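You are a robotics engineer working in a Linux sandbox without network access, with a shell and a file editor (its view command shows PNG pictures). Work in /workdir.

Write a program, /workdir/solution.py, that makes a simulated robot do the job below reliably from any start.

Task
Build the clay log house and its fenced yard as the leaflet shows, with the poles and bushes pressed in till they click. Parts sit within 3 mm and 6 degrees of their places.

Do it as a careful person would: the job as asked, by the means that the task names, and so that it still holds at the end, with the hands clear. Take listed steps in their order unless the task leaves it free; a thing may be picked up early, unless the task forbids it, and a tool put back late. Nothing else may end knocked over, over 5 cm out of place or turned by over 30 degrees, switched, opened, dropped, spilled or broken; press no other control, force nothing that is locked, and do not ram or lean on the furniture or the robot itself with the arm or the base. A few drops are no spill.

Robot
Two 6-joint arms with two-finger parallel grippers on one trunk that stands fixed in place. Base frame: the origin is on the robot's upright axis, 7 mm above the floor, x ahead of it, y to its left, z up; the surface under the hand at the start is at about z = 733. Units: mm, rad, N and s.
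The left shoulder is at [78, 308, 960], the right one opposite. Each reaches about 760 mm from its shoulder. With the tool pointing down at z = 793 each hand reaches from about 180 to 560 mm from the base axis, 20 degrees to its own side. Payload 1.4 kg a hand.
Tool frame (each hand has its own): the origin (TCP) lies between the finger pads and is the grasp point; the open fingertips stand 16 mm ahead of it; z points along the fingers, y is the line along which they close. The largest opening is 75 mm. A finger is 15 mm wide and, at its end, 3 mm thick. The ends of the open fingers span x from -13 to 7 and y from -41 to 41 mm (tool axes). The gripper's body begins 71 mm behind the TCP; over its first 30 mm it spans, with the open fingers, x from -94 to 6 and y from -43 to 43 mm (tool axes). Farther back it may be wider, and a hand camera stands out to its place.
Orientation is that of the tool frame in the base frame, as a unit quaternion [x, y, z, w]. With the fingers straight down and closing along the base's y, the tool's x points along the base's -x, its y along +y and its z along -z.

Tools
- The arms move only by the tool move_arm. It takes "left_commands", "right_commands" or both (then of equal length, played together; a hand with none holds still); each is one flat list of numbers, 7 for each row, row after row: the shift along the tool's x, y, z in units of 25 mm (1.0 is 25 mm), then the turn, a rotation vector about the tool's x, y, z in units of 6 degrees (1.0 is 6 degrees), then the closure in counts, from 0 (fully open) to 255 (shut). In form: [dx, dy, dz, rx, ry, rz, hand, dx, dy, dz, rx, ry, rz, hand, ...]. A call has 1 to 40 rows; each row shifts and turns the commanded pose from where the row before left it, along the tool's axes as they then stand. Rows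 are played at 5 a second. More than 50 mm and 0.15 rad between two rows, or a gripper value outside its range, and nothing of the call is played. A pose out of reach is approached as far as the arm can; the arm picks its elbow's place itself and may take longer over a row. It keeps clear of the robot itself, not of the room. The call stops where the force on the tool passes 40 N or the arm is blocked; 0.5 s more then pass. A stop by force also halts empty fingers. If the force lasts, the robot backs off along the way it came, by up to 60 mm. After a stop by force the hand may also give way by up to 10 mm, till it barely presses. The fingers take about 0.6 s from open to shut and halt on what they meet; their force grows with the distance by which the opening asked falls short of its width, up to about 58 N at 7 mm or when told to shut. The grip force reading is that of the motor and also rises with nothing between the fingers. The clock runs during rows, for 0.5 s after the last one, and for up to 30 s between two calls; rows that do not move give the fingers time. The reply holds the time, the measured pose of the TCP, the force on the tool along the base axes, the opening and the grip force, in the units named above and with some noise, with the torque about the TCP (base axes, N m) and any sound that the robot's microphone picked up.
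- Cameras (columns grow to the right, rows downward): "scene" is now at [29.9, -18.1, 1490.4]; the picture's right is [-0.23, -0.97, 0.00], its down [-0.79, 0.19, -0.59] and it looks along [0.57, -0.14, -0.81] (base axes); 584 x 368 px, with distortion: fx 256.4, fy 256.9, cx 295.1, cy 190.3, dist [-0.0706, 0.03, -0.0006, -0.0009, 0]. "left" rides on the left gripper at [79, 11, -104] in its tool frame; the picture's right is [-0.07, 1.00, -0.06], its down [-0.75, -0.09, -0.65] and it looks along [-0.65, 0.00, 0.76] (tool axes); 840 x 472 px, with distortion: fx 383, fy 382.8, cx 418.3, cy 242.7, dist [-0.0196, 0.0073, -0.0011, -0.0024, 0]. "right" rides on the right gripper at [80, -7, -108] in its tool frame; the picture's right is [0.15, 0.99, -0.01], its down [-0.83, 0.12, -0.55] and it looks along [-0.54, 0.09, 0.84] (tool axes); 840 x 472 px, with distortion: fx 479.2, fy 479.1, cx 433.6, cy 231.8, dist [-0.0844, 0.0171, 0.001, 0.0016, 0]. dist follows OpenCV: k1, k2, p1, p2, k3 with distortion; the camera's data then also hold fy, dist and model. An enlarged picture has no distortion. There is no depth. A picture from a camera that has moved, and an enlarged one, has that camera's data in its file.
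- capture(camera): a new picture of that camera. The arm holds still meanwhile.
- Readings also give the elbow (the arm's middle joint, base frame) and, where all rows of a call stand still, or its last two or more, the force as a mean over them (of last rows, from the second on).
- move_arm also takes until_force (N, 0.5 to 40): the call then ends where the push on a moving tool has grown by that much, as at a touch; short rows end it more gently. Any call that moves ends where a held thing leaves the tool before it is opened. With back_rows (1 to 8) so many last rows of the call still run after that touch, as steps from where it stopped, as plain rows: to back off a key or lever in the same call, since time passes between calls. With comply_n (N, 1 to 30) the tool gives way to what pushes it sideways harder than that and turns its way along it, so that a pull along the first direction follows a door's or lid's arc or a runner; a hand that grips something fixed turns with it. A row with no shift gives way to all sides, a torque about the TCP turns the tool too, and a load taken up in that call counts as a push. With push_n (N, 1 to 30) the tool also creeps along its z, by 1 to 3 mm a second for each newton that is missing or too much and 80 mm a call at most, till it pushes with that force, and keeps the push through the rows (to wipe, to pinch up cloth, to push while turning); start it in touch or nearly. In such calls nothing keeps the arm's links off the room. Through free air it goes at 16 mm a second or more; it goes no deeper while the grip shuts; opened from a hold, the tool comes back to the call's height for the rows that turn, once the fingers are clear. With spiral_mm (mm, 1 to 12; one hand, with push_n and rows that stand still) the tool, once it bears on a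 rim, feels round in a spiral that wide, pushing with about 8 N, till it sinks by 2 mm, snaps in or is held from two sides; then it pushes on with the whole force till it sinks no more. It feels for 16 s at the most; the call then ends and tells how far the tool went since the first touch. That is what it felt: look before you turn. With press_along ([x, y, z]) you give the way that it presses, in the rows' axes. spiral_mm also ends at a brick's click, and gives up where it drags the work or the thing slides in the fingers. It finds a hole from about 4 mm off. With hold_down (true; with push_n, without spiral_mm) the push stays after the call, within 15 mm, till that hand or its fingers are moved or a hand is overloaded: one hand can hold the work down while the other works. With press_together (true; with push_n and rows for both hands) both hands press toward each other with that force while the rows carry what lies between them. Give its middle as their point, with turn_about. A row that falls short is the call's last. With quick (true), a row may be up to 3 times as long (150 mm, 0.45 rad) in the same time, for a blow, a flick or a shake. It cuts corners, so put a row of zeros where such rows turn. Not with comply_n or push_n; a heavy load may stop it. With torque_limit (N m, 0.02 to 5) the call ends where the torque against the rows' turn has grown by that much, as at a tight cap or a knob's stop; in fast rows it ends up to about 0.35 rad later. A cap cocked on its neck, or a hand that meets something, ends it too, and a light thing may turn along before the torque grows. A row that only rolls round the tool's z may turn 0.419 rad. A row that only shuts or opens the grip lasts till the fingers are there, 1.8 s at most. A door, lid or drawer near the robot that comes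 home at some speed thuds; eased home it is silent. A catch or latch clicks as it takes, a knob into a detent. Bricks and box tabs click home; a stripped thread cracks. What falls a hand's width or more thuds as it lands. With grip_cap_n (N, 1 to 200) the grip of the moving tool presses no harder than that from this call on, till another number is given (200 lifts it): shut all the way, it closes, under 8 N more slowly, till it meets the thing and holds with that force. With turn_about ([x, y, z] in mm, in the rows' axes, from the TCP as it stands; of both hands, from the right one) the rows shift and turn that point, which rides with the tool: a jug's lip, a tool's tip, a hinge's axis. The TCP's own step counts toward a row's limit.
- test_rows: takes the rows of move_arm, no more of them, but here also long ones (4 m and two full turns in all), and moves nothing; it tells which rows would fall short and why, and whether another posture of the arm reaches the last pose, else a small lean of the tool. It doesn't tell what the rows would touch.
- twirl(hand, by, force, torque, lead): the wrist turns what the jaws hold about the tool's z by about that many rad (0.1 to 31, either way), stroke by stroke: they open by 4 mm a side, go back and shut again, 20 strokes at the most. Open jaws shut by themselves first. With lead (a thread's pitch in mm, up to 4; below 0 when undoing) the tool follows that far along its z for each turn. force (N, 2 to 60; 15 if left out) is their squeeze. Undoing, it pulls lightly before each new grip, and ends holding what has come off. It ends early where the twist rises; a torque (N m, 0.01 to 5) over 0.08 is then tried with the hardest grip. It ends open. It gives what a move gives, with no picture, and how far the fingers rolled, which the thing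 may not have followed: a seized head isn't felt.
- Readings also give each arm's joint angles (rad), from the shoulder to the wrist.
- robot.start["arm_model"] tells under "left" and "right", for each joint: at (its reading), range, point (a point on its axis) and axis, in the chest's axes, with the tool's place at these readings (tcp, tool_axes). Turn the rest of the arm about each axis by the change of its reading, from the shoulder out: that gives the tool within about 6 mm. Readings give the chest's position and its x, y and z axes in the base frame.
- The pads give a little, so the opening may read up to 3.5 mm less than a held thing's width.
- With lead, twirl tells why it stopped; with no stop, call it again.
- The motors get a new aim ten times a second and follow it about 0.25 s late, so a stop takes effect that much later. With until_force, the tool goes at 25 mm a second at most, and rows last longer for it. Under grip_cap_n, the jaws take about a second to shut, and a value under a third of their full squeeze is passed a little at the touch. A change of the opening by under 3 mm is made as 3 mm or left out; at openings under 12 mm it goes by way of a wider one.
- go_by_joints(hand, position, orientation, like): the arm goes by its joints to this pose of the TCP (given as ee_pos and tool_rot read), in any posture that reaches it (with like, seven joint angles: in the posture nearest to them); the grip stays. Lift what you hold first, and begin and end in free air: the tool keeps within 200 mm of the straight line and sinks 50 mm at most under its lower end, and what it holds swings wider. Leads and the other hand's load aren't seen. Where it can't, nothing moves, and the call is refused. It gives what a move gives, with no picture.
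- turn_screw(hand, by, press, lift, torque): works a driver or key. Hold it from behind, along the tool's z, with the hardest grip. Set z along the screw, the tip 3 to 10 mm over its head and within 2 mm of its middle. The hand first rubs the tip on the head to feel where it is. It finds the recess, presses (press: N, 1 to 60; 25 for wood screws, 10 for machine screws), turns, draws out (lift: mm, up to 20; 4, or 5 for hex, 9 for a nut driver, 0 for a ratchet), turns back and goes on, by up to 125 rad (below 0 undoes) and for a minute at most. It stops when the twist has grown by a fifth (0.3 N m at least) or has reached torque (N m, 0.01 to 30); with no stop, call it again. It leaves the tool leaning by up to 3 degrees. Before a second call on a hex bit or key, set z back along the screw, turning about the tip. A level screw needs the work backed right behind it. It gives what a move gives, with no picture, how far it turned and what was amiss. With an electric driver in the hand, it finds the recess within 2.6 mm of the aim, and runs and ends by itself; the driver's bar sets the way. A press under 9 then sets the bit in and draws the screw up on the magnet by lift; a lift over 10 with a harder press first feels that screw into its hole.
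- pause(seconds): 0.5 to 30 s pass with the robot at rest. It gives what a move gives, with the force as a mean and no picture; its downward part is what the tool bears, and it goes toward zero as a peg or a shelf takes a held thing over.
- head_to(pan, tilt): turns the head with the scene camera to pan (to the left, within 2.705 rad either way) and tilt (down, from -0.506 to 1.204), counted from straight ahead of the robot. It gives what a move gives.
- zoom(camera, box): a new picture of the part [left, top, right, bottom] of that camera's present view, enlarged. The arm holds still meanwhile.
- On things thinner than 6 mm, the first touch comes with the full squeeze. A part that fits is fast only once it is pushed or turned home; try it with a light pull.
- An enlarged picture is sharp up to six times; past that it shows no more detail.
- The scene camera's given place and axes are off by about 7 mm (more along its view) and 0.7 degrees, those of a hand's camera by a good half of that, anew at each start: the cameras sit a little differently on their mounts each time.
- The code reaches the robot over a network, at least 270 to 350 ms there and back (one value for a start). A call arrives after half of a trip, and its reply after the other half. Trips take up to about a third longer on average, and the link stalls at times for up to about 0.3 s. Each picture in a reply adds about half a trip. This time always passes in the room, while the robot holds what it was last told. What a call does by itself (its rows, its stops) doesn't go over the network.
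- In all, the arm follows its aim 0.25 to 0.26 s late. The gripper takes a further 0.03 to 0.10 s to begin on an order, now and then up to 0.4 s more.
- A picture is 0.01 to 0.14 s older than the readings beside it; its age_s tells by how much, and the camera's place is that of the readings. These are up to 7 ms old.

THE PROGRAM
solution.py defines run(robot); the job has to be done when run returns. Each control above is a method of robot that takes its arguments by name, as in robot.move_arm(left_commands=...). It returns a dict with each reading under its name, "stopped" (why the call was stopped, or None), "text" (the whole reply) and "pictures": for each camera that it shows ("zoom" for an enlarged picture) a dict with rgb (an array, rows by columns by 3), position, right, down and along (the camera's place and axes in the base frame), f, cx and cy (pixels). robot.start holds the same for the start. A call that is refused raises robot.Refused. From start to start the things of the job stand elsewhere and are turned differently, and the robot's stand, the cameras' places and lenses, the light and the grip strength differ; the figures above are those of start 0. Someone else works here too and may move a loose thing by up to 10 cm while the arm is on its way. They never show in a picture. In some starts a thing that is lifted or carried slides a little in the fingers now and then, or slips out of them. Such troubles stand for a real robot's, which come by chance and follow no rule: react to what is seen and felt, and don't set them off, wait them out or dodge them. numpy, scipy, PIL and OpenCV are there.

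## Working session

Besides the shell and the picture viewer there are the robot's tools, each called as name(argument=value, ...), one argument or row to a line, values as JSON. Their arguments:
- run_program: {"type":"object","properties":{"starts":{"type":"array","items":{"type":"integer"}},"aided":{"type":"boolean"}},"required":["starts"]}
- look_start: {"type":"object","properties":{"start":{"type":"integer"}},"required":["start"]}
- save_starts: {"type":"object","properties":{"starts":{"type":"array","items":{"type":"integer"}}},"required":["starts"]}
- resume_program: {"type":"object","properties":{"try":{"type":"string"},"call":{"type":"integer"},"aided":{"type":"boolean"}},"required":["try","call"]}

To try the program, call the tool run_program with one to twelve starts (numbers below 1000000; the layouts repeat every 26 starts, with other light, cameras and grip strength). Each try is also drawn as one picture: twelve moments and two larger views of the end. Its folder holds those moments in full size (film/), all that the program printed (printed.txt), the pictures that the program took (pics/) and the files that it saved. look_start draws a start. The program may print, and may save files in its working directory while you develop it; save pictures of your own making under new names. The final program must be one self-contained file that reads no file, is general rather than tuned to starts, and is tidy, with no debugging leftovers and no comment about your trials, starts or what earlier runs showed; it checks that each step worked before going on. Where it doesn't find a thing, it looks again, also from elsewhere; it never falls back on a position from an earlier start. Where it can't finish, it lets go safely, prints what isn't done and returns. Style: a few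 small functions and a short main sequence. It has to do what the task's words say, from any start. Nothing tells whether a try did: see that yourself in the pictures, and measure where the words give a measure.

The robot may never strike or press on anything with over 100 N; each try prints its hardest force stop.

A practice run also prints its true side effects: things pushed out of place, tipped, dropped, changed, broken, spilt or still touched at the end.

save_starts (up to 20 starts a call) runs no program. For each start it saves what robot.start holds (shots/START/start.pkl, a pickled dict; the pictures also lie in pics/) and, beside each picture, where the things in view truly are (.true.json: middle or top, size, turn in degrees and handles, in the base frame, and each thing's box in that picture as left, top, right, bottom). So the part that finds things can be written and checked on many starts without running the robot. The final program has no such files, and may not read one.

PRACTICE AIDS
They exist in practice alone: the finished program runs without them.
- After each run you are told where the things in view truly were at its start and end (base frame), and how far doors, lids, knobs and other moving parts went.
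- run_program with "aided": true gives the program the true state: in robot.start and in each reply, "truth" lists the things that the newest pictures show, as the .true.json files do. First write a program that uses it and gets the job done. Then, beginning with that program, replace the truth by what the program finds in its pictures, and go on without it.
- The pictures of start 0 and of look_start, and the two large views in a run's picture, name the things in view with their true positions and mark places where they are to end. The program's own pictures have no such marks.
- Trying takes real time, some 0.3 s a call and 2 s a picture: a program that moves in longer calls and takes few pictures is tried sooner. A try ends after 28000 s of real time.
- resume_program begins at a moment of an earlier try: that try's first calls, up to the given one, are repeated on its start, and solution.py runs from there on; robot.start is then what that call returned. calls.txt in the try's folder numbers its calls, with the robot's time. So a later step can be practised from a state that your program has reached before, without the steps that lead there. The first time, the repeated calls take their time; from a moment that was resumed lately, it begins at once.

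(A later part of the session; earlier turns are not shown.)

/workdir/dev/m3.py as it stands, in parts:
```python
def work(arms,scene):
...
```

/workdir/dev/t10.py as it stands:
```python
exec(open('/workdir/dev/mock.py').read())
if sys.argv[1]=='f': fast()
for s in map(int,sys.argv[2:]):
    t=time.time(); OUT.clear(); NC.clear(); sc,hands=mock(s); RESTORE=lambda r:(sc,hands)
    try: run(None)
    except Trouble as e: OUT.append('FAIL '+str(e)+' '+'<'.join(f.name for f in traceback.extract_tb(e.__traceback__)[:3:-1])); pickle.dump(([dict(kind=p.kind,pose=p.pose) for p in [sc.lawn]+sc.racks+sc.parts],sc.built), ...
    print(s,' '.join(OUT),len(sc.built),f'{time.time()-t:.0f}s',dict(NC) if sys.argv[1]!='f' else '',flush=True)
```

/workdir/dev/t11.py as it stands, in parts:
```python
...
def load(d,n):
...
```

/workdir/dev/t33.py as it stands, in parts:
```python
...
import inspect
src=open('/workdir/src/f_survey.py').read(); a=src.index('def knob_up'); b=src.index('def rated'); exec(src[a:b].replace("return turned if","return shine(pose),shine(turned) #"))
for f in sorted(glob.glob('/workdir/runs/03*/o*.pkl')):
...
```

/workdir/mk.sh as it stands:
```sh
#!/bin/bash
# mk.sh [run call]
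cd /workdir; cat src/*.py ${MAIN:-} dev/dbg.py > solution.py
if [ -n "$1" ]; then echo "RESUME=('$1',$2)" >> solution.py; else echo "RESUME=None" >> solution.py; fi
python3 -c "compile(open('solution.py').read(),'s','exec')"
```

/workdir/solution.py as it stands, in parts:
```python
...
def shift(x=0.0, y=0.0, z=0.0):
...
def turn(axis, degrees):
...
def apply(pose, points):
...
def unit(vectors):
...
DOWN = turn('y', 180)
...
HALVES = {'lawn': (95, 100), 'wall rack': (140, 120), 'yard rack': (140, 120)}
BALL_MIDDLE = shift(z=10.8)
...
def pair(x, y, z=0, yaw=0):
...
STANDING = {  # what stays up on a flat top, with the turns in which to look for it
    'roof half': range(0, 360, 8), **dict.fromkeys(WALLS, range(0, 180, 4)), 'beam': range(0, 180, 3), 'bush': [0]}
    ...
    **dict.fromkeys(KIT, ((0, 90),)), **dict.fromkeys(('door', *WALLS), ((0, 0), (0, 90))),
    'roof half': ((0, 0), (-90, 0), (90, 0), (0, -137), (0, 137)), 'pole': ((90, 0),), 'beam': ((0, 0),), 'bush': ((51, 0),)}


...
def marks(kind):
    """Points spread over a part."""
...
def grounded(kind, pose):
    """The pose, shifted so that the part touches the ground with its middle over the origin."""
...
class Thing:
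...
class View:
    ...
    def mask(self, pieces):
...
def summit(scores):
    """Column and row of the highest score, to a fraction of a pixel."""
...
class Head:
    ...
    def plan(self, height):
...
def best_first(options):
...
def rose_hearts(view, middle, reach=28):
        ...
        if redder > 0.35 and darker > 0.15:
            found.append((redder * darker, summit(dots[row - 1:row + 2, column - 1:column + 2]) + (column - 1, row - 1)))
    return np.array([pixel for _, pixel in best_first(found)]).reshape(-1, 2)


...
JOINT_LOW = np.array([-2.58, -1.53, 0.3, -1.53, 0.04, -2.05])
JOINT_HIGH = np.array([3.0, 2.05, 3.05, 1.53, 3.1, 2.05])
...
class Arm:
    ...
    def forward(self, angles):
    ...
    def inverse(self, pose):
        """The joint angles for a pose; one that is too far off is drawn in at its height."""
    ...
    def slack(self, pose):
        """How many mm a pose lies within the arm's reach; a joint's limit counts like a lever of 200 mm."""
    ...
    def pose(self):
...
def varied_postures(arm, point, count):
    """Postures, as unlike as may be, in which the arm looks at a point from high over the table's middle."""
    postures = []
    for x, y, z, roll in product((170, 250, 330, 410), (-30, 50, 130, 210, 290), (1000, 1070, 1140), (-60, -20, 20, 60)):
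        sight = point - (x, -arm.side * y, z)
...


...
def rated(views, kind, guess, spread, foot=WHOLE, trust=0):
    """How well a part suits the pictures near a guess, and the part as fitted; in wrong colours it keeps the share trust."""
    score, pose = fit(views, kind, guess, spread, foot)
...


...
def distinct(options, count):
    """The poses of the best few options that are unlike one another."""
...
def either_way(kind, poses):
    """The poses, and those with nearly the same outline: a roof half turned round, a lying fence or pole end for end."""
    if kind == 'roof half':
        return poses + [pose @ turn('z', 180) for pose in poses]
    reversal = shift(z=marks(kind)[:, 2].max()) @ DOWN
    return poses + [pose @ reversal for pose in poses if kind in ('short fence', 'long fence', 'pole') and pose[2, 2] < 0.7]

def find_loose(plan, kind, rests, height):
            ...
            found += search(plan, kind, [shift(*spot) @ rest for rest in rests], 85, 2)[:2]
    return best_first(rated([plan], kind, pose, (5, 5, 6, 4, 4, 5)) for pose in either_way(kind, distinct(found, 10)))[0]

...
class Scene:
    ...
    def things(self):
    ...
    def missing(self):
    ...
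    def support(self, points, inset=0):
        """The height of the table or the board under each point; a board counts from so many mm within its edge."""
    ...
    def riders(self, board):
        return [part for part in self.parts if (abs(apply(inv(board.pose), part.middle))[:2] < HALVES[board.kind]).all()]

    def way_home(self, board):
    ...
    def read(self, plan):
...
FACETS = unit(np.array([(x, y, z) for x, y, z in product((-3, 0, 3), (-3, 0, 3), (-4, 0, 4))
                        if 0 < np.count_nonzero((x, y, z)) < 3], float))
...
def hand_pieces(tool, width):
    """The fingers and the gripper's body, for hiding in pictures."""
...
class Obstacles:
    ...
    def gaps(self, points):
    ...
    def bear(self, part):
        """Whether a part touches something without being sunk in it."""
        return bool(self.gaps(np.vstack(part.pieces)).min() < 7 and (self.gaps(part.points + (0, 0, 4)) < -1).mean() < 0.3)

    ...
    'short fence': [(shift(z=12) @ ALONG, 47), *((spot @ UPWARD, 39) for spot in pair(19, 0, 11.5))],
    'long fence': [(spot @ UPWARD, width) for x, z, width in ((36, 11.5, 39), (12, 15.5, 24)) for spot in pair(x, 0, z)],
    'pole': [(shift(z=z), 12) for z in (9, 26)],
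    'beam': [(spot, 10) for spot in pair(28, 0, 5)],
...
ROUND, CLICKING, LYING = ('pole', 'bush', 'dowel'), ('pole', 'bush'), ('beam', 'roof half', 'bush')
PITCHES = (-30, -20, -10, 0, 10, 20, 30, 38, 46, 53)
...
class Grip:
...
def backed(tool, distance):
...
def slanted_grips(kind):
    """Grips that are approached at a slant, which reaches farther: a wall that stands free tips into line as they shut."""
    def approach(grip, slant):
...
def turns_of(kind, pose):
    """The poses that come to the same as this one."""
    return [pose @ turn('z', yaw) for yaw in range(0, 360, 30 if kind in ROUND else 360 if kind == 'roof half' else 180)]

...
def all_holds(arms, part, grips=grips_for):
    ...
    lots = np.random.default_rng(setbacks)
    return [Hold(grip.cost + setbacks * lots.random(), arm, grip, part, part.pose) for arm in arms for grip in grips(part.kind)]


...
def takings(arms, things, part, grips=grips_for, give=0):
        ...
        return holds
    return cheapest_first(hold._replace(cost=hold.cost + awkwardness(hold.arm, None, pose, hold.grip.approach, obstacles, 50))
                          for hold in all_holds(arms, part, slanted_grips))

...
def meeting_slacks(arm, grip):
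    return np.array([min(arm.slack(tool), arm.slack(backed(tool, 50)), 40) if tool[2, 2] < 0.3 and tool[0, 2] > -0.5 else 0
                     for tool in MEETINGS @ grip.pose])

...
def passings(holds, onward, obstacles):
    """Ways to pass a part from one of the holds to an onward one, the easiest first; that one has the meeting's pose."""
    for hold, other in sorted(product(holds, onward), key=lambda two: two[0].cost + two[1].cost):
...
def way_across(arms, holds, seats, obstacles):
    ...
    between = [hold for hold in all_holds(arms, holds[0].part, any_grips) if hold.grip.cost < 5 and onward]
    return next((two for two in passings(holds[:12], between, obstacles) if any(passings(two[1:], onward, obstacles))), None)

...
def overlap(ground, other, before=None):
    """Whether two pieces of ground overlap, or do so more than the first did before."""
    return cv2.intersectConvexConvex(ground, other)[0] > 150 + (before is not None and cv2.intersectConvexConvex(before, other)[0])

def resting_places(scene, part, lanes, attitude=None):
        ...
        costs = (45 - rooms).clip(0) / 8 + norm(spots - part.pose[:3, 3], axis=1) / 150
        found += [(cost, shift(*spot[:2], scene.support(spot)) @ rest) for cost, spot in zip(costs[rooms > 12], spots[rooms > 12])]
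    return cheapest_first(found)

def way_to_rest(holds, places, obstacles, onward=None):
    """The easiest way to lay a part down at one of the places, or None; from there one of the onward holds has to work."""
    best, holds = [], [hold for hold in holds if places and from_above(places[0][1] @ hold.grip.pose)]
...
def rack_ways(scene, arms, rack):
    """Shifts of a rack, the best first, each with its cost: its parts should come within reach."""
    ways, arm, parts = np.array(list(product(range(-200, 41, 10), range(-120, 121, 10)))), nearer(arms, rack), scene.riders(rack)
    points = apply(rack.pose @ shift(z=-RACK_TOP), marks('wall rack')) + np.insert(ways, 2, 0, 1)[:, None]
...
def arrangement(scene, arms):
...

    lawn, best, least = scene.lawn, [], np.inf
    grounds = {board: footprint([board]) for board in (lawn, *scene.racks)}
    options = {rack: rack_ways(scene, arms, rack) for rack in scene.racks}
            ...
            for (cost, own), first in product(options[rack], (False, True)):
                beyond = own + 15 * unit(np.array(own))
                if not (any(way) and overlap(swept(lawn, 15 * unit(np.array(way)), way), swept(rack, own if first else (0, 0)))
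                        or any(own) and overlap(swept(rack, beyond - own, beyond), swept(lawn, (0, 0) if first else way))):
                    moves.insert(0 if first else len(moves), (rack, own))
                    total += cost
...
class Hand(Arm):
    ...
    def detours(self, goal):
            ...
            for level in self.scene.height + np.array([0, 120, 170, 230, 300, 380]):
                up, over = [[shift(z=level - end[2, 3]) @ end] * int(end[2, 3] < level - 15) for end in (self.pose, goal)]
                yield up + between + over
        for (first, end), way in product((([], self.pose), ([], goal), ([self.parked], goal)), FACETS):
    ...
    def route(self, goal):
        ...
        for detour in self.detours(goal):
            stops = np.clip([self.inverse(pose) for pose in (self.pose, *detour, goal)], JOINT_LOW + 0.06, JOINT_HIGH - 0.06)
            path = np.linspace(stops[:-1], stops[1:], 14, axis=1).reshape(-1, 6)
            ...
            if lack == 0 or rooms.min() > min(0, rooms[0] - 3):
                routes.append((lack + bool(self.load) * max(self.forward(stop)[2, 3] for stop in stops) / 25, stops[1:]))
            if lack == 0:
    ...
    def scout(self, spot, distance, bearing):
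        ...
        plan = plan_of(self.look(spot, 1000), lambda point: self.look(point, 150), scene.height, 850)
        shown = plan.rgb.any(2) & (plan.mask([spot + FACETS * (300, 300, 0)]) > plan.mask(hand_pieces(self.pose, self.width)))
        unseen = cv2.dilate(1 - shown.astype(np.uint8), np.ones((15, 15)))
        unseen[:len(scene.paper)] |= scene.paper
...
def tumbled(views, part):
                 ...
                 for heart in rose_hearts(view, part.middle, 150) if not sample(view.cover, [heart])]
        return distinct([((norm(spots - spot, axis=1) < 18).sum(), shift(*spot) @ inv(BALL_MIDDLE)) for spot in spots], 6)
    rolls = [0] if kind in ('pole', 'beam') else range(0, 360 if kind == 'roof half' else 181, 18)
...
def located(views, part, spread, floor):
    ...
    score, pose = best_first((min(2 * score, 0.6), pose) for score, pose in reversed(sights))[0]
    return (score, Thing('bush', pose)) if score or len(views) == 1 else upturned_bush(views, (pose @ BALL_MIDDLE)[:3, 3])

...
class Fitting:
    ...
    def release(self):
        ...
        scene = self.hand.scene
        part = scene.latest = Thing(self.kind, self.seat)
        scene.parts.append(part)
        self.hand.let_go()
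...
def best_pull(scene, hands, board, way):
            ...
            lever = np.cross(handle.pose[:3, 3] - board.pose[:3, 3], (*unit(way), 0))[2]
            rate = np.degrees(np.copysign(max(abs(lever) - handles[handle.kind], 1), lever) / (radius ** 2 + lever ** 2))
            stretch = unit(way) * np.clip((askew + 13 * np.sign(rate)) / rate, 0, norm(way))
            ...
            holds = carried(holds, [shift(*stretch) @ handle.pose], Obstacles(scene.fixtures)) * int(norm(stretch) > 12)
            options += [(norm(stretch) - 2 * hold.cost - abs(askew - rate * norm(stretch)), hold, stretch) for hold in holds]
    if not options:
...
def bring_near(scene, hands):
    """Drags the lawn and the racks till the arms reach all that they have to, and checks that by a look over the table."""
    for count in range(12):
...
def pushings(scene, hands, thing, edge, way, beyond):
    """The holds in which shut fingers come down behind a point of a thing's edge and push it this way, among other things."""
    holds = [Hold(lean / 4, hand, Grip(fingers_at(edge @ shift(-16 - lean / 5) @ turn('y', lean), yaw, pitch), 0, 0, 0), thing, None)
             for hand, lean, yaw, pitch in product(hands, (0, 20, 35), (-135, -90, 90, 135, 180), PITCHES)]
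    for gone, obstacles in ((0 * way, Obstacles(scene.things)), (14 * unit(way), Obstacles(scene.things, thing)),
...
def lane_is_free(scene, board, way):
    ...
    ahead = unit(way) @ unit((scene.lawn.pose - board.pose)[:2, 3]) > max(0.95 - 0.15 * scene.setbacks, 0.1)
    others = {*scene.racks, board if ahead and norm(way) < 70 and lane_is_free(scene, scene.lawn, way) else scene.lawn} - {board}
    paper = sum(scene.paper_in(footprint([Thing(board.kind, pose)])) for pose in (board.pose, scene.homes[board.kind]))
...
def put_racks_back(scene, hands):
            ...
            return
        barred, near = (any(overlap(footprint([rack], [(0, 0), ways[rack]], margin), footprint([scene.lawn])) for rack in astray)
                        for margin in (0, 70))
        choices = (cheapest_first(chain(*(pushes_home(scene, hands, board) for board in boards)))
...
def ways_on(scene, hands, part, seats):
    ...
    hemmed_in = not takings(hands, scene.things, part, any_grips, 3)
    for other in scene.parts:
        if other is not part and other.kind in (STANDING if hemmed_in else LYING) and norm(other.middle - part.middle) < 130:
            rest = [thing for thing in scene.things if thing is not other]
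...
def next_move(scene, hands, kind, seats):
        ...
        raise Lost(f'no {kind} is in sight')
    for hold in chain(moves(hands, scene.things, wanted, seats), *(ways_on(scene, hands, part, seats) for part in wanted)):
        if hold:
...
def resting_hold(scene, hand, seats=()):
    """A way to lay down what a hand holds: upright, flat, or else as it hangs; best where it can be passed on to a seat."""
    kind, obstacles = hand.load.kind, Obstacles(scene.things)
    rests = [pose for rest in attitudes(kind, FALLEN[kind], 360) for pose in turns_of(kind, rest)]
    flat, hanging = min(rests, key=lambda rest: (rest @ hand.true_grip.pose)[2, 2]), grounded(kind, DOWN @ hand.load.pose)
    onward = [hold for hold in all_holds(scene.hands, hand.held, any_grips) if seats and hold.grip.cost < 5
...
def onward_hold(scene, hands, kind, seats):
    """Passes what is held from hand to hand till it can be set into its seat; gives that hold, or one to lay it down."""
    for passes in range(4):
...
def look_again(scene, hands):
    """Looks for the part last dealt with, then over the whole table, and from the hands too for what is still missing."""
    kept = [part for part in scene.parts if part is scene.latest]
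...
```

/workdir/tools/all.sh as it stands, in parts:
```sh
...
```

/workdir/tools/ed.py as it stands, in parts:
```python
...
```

```bash
cd /workdir && python3 - <<'E'
exec(open('tools/ed.py').read())
sub('b_parts',"(0, 137)), 'pole': ((90, 0),),","(0, 137)),\n    'pole': ((90, 0),),")
sub('d_outlines',"            found.append((redder * darker, summit(dots[row - 1:row + 2, column - 1:column + 2]) + (column - 1, row - 1)))",
"            pixel = summit(dots[row - 1:row + 2, column - 1:column + 2]) + (column - 1, row - 1)\n            found.append((redder * darker, pixel))")
sub('e_arm',"""    postures = []
    for x, y, z, roll in product((170, 250, 330, 410), (-30, 50, 130, 210, 290), (1000, 1070, 1140), (-60, -20, 20, 60)):""",
"""    postures, eyes = [], product((170, 250, 330, 410), (-30, 50, 130, 210, 290), (1000, 1070, 1140))
    for (x, y, z), roll in product(eyes, (-60, -20, 20, 60)):""")
sub('f_survey',"How well a part suits the pictures near a guess, and the part as fitted; in wrong colours it keeps the share trust.",
"A part's score near a guess, and the part as fitted; in wrong colours it keeps only the share trust.")
sub('f_survey',"The poses, and those with nearly the same outline: a roof half turned round, a lying fence or pole end for end.",
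"The poses, and those of a like outline: a roof half turned round, a lying fence or pole end for end.")
sub('f_survey',"""    reversal = shift(z=marks(kind)[:, 2].max()) @ DOWN
    return poses + [pose @ reversal for pose in poses if kind in ('short fence', 'long fence', 'pole') and pose[2, 2] < 0.7]""",
"""    pegged, reversal = kind in ('short fence', 'long fence', 'pole'), shift(z=marks(kind)[:, 2].max()) @ DOWN
    return poses + [pose @ reversal for pose in poses if pegged and pose[2, 2] < 0.7]""")
sub('f_survey',"    return best_first(rated([plan], kind, pose, (5, 5, 6, 4, 4, 5)) for pose in either_way(kind, distinct(found, 10)))[0]",
"    guesses = either_way(kind, distinct(found, 10))\n    return best_first(rated([plan], kind, pose, (5, 5, 6, 4, 4, 5)) for pose in guesses)[0]")
sub('f_survey',"        return [part for part in self.parts if (abs(apply(inv(board.pose), part.middle))[:2] < HALVES[board.kind]).all()]",
"        return [part for part in self.parts\n                if (abs(apply(inv(board.pose), part.middle))[:2] < HALVES[board.kind]).all()]")
sub('g_plans',"        return bool(self.gaps(np.vstack(part.pieces)).min() < 7 and (self.gaps(part.points + (0, 0, 4)) < -1).mean() < 0.3)",
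"        return self.gaps(np.vstack(part.pieces)).min() < 7 and (self.gaps(part.points + (0, 0, 4)) < -1).mean() < 0.3")
sub('g_plans',"for x, z, width in ((36, 11.5, 39), (12, 15.5, 24)) for spot in pair(x, 0, z)],","for x, z, width in ((36, 11.5, 39), (12, 15.5, 24))\n                   for spot in pair(x, 0, z)],")
sub('g_plans',"Grips that are approached at a slant, which reaches farther: a wall that stands free tips into line as they shut.",
"Grips approached at a slant, which reaches farther: a wall that stands free tips into line as they shut.")
sub('g_plans',"    return [pose @ turn('z', yaw) for yaw in range(0, 360, 30 if kind in ROUND else 360 if kind == 'roof half' else 180)]",
"    step = 30 if kind in ROUND else 360 if kind == 'roof half' else 180\n    return [pose @ turn('z', yaw) for yaw in range(0, 360, step)]")
sub('g_plans',"""    return np.array([min(arm.slack(tool), arm.slack(backed(tool, 50)), 40) if tool[2, 2] < 0.3 and tool[0, 2] > -0.5 else 0
                     for tool in MEETINGS @ grip.pose])""",
"""    return np.array([min(arm.slack(tool), arm.slack(backed(tool, 50)), 40)
                     if tool[2, 2] < 0.3 and tool[0, 2] > -0.5 else 0 for tool in MEETINGS @ grip.pose])""")
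sub('g_plans',"Ways to pass a part from one of the holds to an onward one, the easiest first; that one has the meeting's pose.",
"Ways to pass a part from one of the holds to an onward one, which has the meeting's pose; the easiest first.")
sub('g_plans',"    return next((two for two in passings(holds[:12], between, obstacles) if any(passings(two[1:], onward, obstacles))), None)",
"    firsts = passings(holds[:12], between, obstacles)\n    return next((two for two in firsts if any(passings(two[1:], onward, obstacles))), None)")
sub('g_plans',"The easiest way to lay a part down at one of the places, or None; from there one of the onward holds has to work.",
"The easiest way to lay a part down at one of the places, or None; an onward hold has to work from there.")
sub('g_plans',"""                beyond = own + 15 * unit(np.array(own))
                if not (any(way) and overlap(swept(lawn, 15 * unit(np.array(way)), way), swept(rack, own if first else (0, 0)))
                        or any(own) and overlap(swept(rack, beyond - own, beyond), swept(lawn, (0, 0) if first else way))):
""","""                if not meet(way, rack, own, first):
""")
sub('g_plans',"""    lawn, best, least = scene.lawn, [], np.inf
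""","""    def meet(way, rack, own, first):
        onset, beyond = 15 * unit(np.array(way)), own + 15 * unit(np.array(own))
        return (any(way) and overlap(swept(lawn, onset, way), swept(rack, own if first else (0, 0)))
                or any(own) and overlap(swept(rack, beyond - own, beyond), swept(lawn, (0, 0) if first else way)))

    lawn, best, least = scene.lawn, [], np.inf
""")
sub('g_plans',"    return [Hold(grip.cost + setbacks * lots.random(), arm, grip, part, part.pose) for arm in arms for grip in grips(part.kind)]",
"    return [Hold(grip.cost + setbacks * lots.random(), arm, grip, part, part.pose)\n            for arm in arms for grip in grips(part.kind)]")
sub('g_plans',"""    return cheapest_first(hold._replace(cost=hold.cost + awkwardness(hold.arm, None, pose, hold.grip.approach, obstacles, 50))
                          for hold in all_holds(arms, part, slanted_grips))""",
"""    holds = all_holds(arms, part, slanted_grips)
    costs = [hold.cost + awkwardness(hold.arm, None, pose, hold.grip.approach, obstacles, 50) for hold in holds]
    return cheapest_first(hold._replace(cost=cost) for hold, cost in zip(holds, costs))""")
sub('g_plans',"    return cv2.intersectConvexConvex(ground, other)[0] > 150 + (before is not None and cv2.intersectConvexConvex(before, other)[0])",
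"    earlier = 0 if before is None else cv2.intersectConvexConvex(before, other)[0]\n    return cv2.intersectConvexConvex(ground, other)[0] > earlier + 150")
sub('g_plans',"        found += [(cost, shift(*spot[:2], scene.support(spot)) @ rest) for cost, spot in zip(costs[rooms > 12], spots[rooms > 12])]",
"        found += [(cost, shift(*spot[:2], scene.support(spot)) @ rest)\n                  for cost, spot in zip(costs[rooms > 12], spots[rooms > 12])]")
sub('g_plans',"    ways, arm, parts = np.array(list(product(range(-200, 41, 10), range(-120, 121, 10)))), nearer(arms, rack), scene.riders(rack)",
"    arm, parts = nearer(arms, rack), scene.riders(rack)\n    ways = np.array(list(product(range(-200, 41, 10), range(-120, 121, 10))))")
sub('h_hands',"                up, over = [[shift(z=level - end[2, 3]) @ end] * int(end[2, 3] < level - 15) for end in (self.pose, goal)]",
"                up, over = [[shift(z=level - end[2, 3]) @ end] * int(end[2, 3] < level - 15)\n                            for end in (self.pose, goal)]")
sub('h_hands',"            stops = np.clip([self.inverse(pose) for pose in (self.pose, *detour, goal)], JOINT_LOW + 0.06, JOINT_HIGH - 0.06)",
"            stops = np.clip([*map(self.inverse, (self.pose, *detour, goal))], JOINT_LOW + 0.06, JOINT_HIGH - 0.06)")
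sub('h_hands',"                routes.append((lack + bool(self.load) * max(self.forward(stop)[2, 3] for stop in stops) / 25, stops[1:]))",
"                highest = max(self.forward(stop)[2, 3] for stop in stops)\n                routes.append((lack + bool(self.load) * highest / 25, stops[1:]))")
sub('h_hands',"        return distinct([((norm(spots - spot, axis=1) < 18).sum(), shift(*spot) @ inv(BALL_MIDDLE)) for spot in spots], 6)",
"        crowds = [((norm(spots - spot, axis=1) < 18).sum(), shift(*spot) @ inv(BALL_MIDDLE)) for spot in spots]\n        return distinct(crowds, 6)")
sub('h_hands',"    return (score, Thing('bush', pose)) if score or len(views) == 1 else upturned_bush(views, (pose @ BALL_MIDDLE)[:3, 3])",
"    if score or len(views) == 1:\n        return score, Thing('bush', pose)\n    return upturned_bush(views, (pose @ BALL_MIDDLE)[:3, 3])")
sub('h_hands',"""        shown = plan.rgb.any(2) & (plan.mask([spot + FACETS * (300, 300, 0)]) > plan.mask(hand_pieces(self.pose, self.width)))
        unseen = cv2.dilate(1 - shown.astype(np.uint8), np.ones((15, 15)))""",
"""        near, fingers = plan.mask([spot + FACETS * (300, 300, 0)]), plan.mask(hand_pieces(self.pose, self.width))
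        unseen = cv2.dilate(fingers | (1 - near * plan.rgb.any(2)), np.ones((15, 15)))""")
sub('j_boards',"            rate = np.degrees(np.copysign(max(abs(lever) - handles[handle.kind], 1), lever) / (radius ** 2 + lever ** 2))",
"            unchecked = np.copysign(max(abs(lever) - handles[handle.kind], 1), lever)\n            rate = np.degrees(unchecked / (radius ** 2 + lever ** 2))")
sub('j_boards',"            options += [(norm(stretch) - 2 * hold.cost - abs(askew - rate * norm(stretch)), hold, stretch) for hold in holds]",
"            gain = norm(stretch) - abs(askew - rate * norm(stretch))\n            options += [(gain - 2 * hold.cost, hold, stretch) for hold in holds]")
sub('j_boards',"Drags the lawn and the racks till the arms reach all that they have to, and checks that by a look over the table.",
"Drags the lawn and the racks till the arms reach all that they have to, as a look over the table confirms.")
sub('j_boards',"""    part = scene.latest
    if part in scene.parts and not any(hand.load for hand in hands) and not takings(hands, scene.things, part, any_grips):""",
"""    part, laden = scene.latest, any(hand.load for hand in hands)
    if part in scene.parts and not laden and not takings(hands, scene.things, part, any_grips):""")
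sub('j_boards',"The holds in which shut fingers come down behind a point of a thing's edge and push it this way, among other things.",
"The holds in which shut fingers come down behind a point of a thing's edge and push it this way.")
sub('j_boards',"""    holds = [Hold(lean / 4, hand, Grip(fingers_at(edge @ shift(-16 - lean / 5) @ turn('y', lean), yaw, pitch), 0, 0, 0), thing, None)
             for hand, lean, yaw, pitch in product(hands, (0, 20, 35), (-135, -90, 90, 135, 180), PITCHES)]""",
"""    spots = {lean: edge @ shift(-16 - lean / 5) @ turn('y', lean) for lean in (0, 20, 35)}
    holds = [Hold(lean / 4, hand, Grip(fingers_at(spots[lean], yaw, pitch), 0, 0, 0), thing, None)
             for hand, lean, yaw, pitch in product(hands, spots, (-135, -90, 90, 135, 180), PITCHES)]""")
sub('j_boards',"    others = {*scene.racks, board if ahead and norm(way) < 70 and lane_is_free(scene, scene.lawn, way) else scene.lawn} - {board}",
"    yields = ahead and norm(way) < 70 and lane_is_free(scene, scene.lawn, way)\n    others = {*scene.racks, board if yields else scene.lawn} - {board}")
sub('j_boards',"""        barred, near = (any(overlap(footprint([rack], [(0, 0), ways[rack]], margin), footprint([scene.lawn])) for rack in astray)
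                        for margin in (0, 70))""",
"""        barred, near = (any(overlap(footprint([rack], [(0, 0), ways[rack]], margin), footprint([scene.lawn]))
                            for rack in astray) for margin in (0, 70))""")
sub('k_main',"""    for other in scene.parts:
        if other is not part and other.kind in (STANDING if hemmed_in else LYING) and norm(other.middle - part.middle) < 130:""",
"""    movable = STANDING if hemmed_in else LYING
    for other in scene.parts:
        if other is not part and other.kind in movable and norm(other.middle - part.middle) < 130:""")
sub('k_main',"    for hold in chain(moves(hands, scene.things, wanted, seats), *(ways_on(scene, hands, part, seats) for part in wanted)):",
"    roundabout = [ways_on(scene, hands, part, seats) for part in wanted]\n    for hold in chain(moves(hands, scene.things, wanted, seats), *roundabout):")
sub('k_main',"A way to lay down what a hand holds: upright, flat, or else as it hangs; best where it can be passed on to a seat.",
"A way to lay down a hand's load: upright, flat, or as it hangs; best where it can be passed on to a seat.")
sub('k_main',"    flat, hanging = min(rests, key=lambda rest: (rest @ hand.true_grip.pose)[2, 2]), grounded(kind, DOWN @ hand.load.pose)",
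"    flat = min(rests, key=lambda rest: (rest @ hand.true_grip.pose)[2, 2])\n    hanging = grounded(kind, DOWN @ hand.load.pose)")
sub('k_main',"Passes what is held from hand to hand till it can be set into its seat; gives that hold, or one to lay it down.",
"Passes the load from hand to hand till it can be set into its seat; gives that hold, or one to lay it down.")
sub('k_main',"Looks for the part last dealt with, then over the whole table, and from the hands too for what is still missing.",
"Looks for the part last dealt with, then over the whole table, and from the hands for what is still missing.")
E
python3 tools/final.py; awk 'length>120' solution.py; time bash tools/all.sh f | cut -c1-150 | tail -40
```

```text
2556 lines
0 lay:doorw[315,390] yard/lon[-50,60] lawn/dow[-131,102] lay:roof[300,240] lay:roof[480,195] push:yard[61,-3] push:lawn[-17,-76] push:yard[-3,-64] 20 
1 lawn/dow[-167,-58] lay:roof[405,-525] lay:bush[516,-60] yard/sho[-80,0] lay:bush[255,-306] lay:bush[405,-216] push:yard[87,8] 20 21s 
2 lay:roof[345,-510] lay:beam[285,-300] yard/sho[0,-40] lay:bush[412,-349] lawn/dow[-195,-37] wall/low[-110,0] lay:roof[525,-75] push:lawn[9,70] push:
3 lay:roof[465,-495] lay:bush[263,180] lay:bush[306,225] yard/lon[-180,-110] lawn/dow[-171,-149] lay:bush[261,180] push:yard[67,-2] TROUBLE the racks 
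4 lay:beam[270,255] lay:bush[336,-420] lay:bush[411,-420] wall/gab[-120,-80] lawn/dow[-107,-83] lawn/dow[-59,-46] lay:bush[397,-424] lay:roof[480,390]
5 lawn/dow[-154,40] lay:lower[270,420] wall/pla[-60,20] lay:roof[390,-555] lay:bush[321,-405] lay:bush[330,-216] lay:roof[525,-270] push:wall[66,4] 20
6 lay:roof[450,-495] lay:roof[285,-390] lay:bush[292,-214] yard/sho[-50,-30] lawn/dow[-165,-90] wall/low[-60,-20] lay:bush[445,-307] lay:bush[300,-201
7 wall/low[-110,20] lawn/dow[-149,68] lay:roof[540,-135] yard/lon[-20,0] lay:bush[349,-382] lay:bush[255,-171] push:wall[114,13] push:lawn[-8,-52] pus
8 lawn/dow[-85,-3] lawn/dow[-85,-3] lawn/dow[-47,-1] wall/low[-180,0] lay:roof[315,-510] lay:bush[315,-186] push:wall[146,-59] push:wall[28,69] 20 14s
9 lawn/dow[-100,15] lawn/dow[-52,7] lay:lower[510,60] wall/pla[-130,0] lay:bush[270,-248] lay:bush[265,-232] push:wall[125,-39] push:wall[14,44] 20 22
10 lay:roof[300,225] lawn/dow[-172,34] lay:roof[420,-540] lay:bush[246,-375] lay:bush[255,-308] wall/gab[-80,0] lay:bush[274,-397] push:wall[87,6] 20 
11 lay:roof[465,-420] lay:bush[259,292] lay:bush[274,352] yard/sho[-120,-120] lay:roof[480,-450] yard/doo[20,-60] lawn/dow[-126,-243] lay:bush[246,285
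12 lawn/dow[-204,-76] wall/pla[-70,0] lay:roof[540,-195] push:wall[75,-12] 20 12s 
13 lawn/dow[-90,49] lawn/dow[-90,49] lawn/dow[-20,11] wall/doo[-140,60] push:wall[134,-82] 20 14s 
14 lawn/dow[-66,14] lawn/dow[-66,14] lawn/dow[-66,14] lay:beam[270,-330] lay:bush[411,-555] wall/low[-120,0] lay:roof[495,330] push:wall[127,-7] 20 15
15 lawn/dow[-68,-31] lawn/dow[-68,-31] lawn/dow[-18,-8] lay:bush[321,-270] yard/sho[-50,0] lay:bush[330,-186] push:yard[57,6] 20 19s 
16 lawn/dow[-67,-10] lawn/dow[-67,-10] lawn/dow[-22,-3] lay:bush[247,-169] lay:bush[246,-240] wall/gab[-100,0] lay:bush[280,-337] lay:roof[510,405] pu
17 lawn/dow[-75,1] lawn/dow[-75,1] lay:bush[246,-165] wall/pla[-70,0] lay:roof[345,390] lay:bush[262,-244] push:wall[77,8] 20 15s 
18 lawn/dow[-191,-56] lay:doorw[315,510] wall/low[-90,0] lay:bush[300,-263] lay:roof[525,-225] push:wall[97,3] 20 12s 
19 lawn/dow[-70,-20] lawn/dow[-70,-20] lay:roof[525,-510] lay:beam[345,-330] lay:bush[306,-225] yard/pol[-80,0] push:yard[85,15] 20 12s 
20 lay:bush[306,-225] lawn/dow[-60,-17] lawn/dow[-48,-13] lay:bush[300,-216] 20 12s 
21 lay:beam[285,-300] lawn/dow[-164,-171] wall/low[-20,-20] lay:bush[330,-246] lay:beam[285,-300] lay:roof[510,-165] 20 13s 
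22 wall/pla[-60,60] lawn/dow[-128,115] lay:roof[510,-240] lay:bush[250,-322] push:wall[79,-22] TROUBLE the racks are not back in their places push:wal
23 lawn/dow[-86,21] lawn/dow[-83,20] lay:roof[315,375] lay:bush[246,-270] 20 13s 
24 lay:beam[510,-390] lay:bush[255,-231] yard/sho[-140,-80] lay:beam[525,-450] yard/doo[30,-70] lay:bush[261,255] lawn/dow[-111,-208] push:yard[-14,51
25 lay:roof[345,-510] lay:bush[246,-360] yard/lon[-50,-30] lay:bush[382,-349] lawn/dow[-115,-83] wall/low[-80,0] push:wall[85,15] push:yard[54,-4] pus
real	4m13.610s
user	7m54.665s
sys	0m0.747s
```

```bash
cd /workdir && cat /tmp/s0.txt /tmp/s1.txt | grep -v "looking again" | grep -vc " 20 [0-9]*s"; sed -i 's/^TRIES=8/TRIES=10/' dev/dbg.py; ./mk.sh; df -h /workdir | tail -1
```

```text
0
/dev/vda        252G   28G   54G  35% /
```

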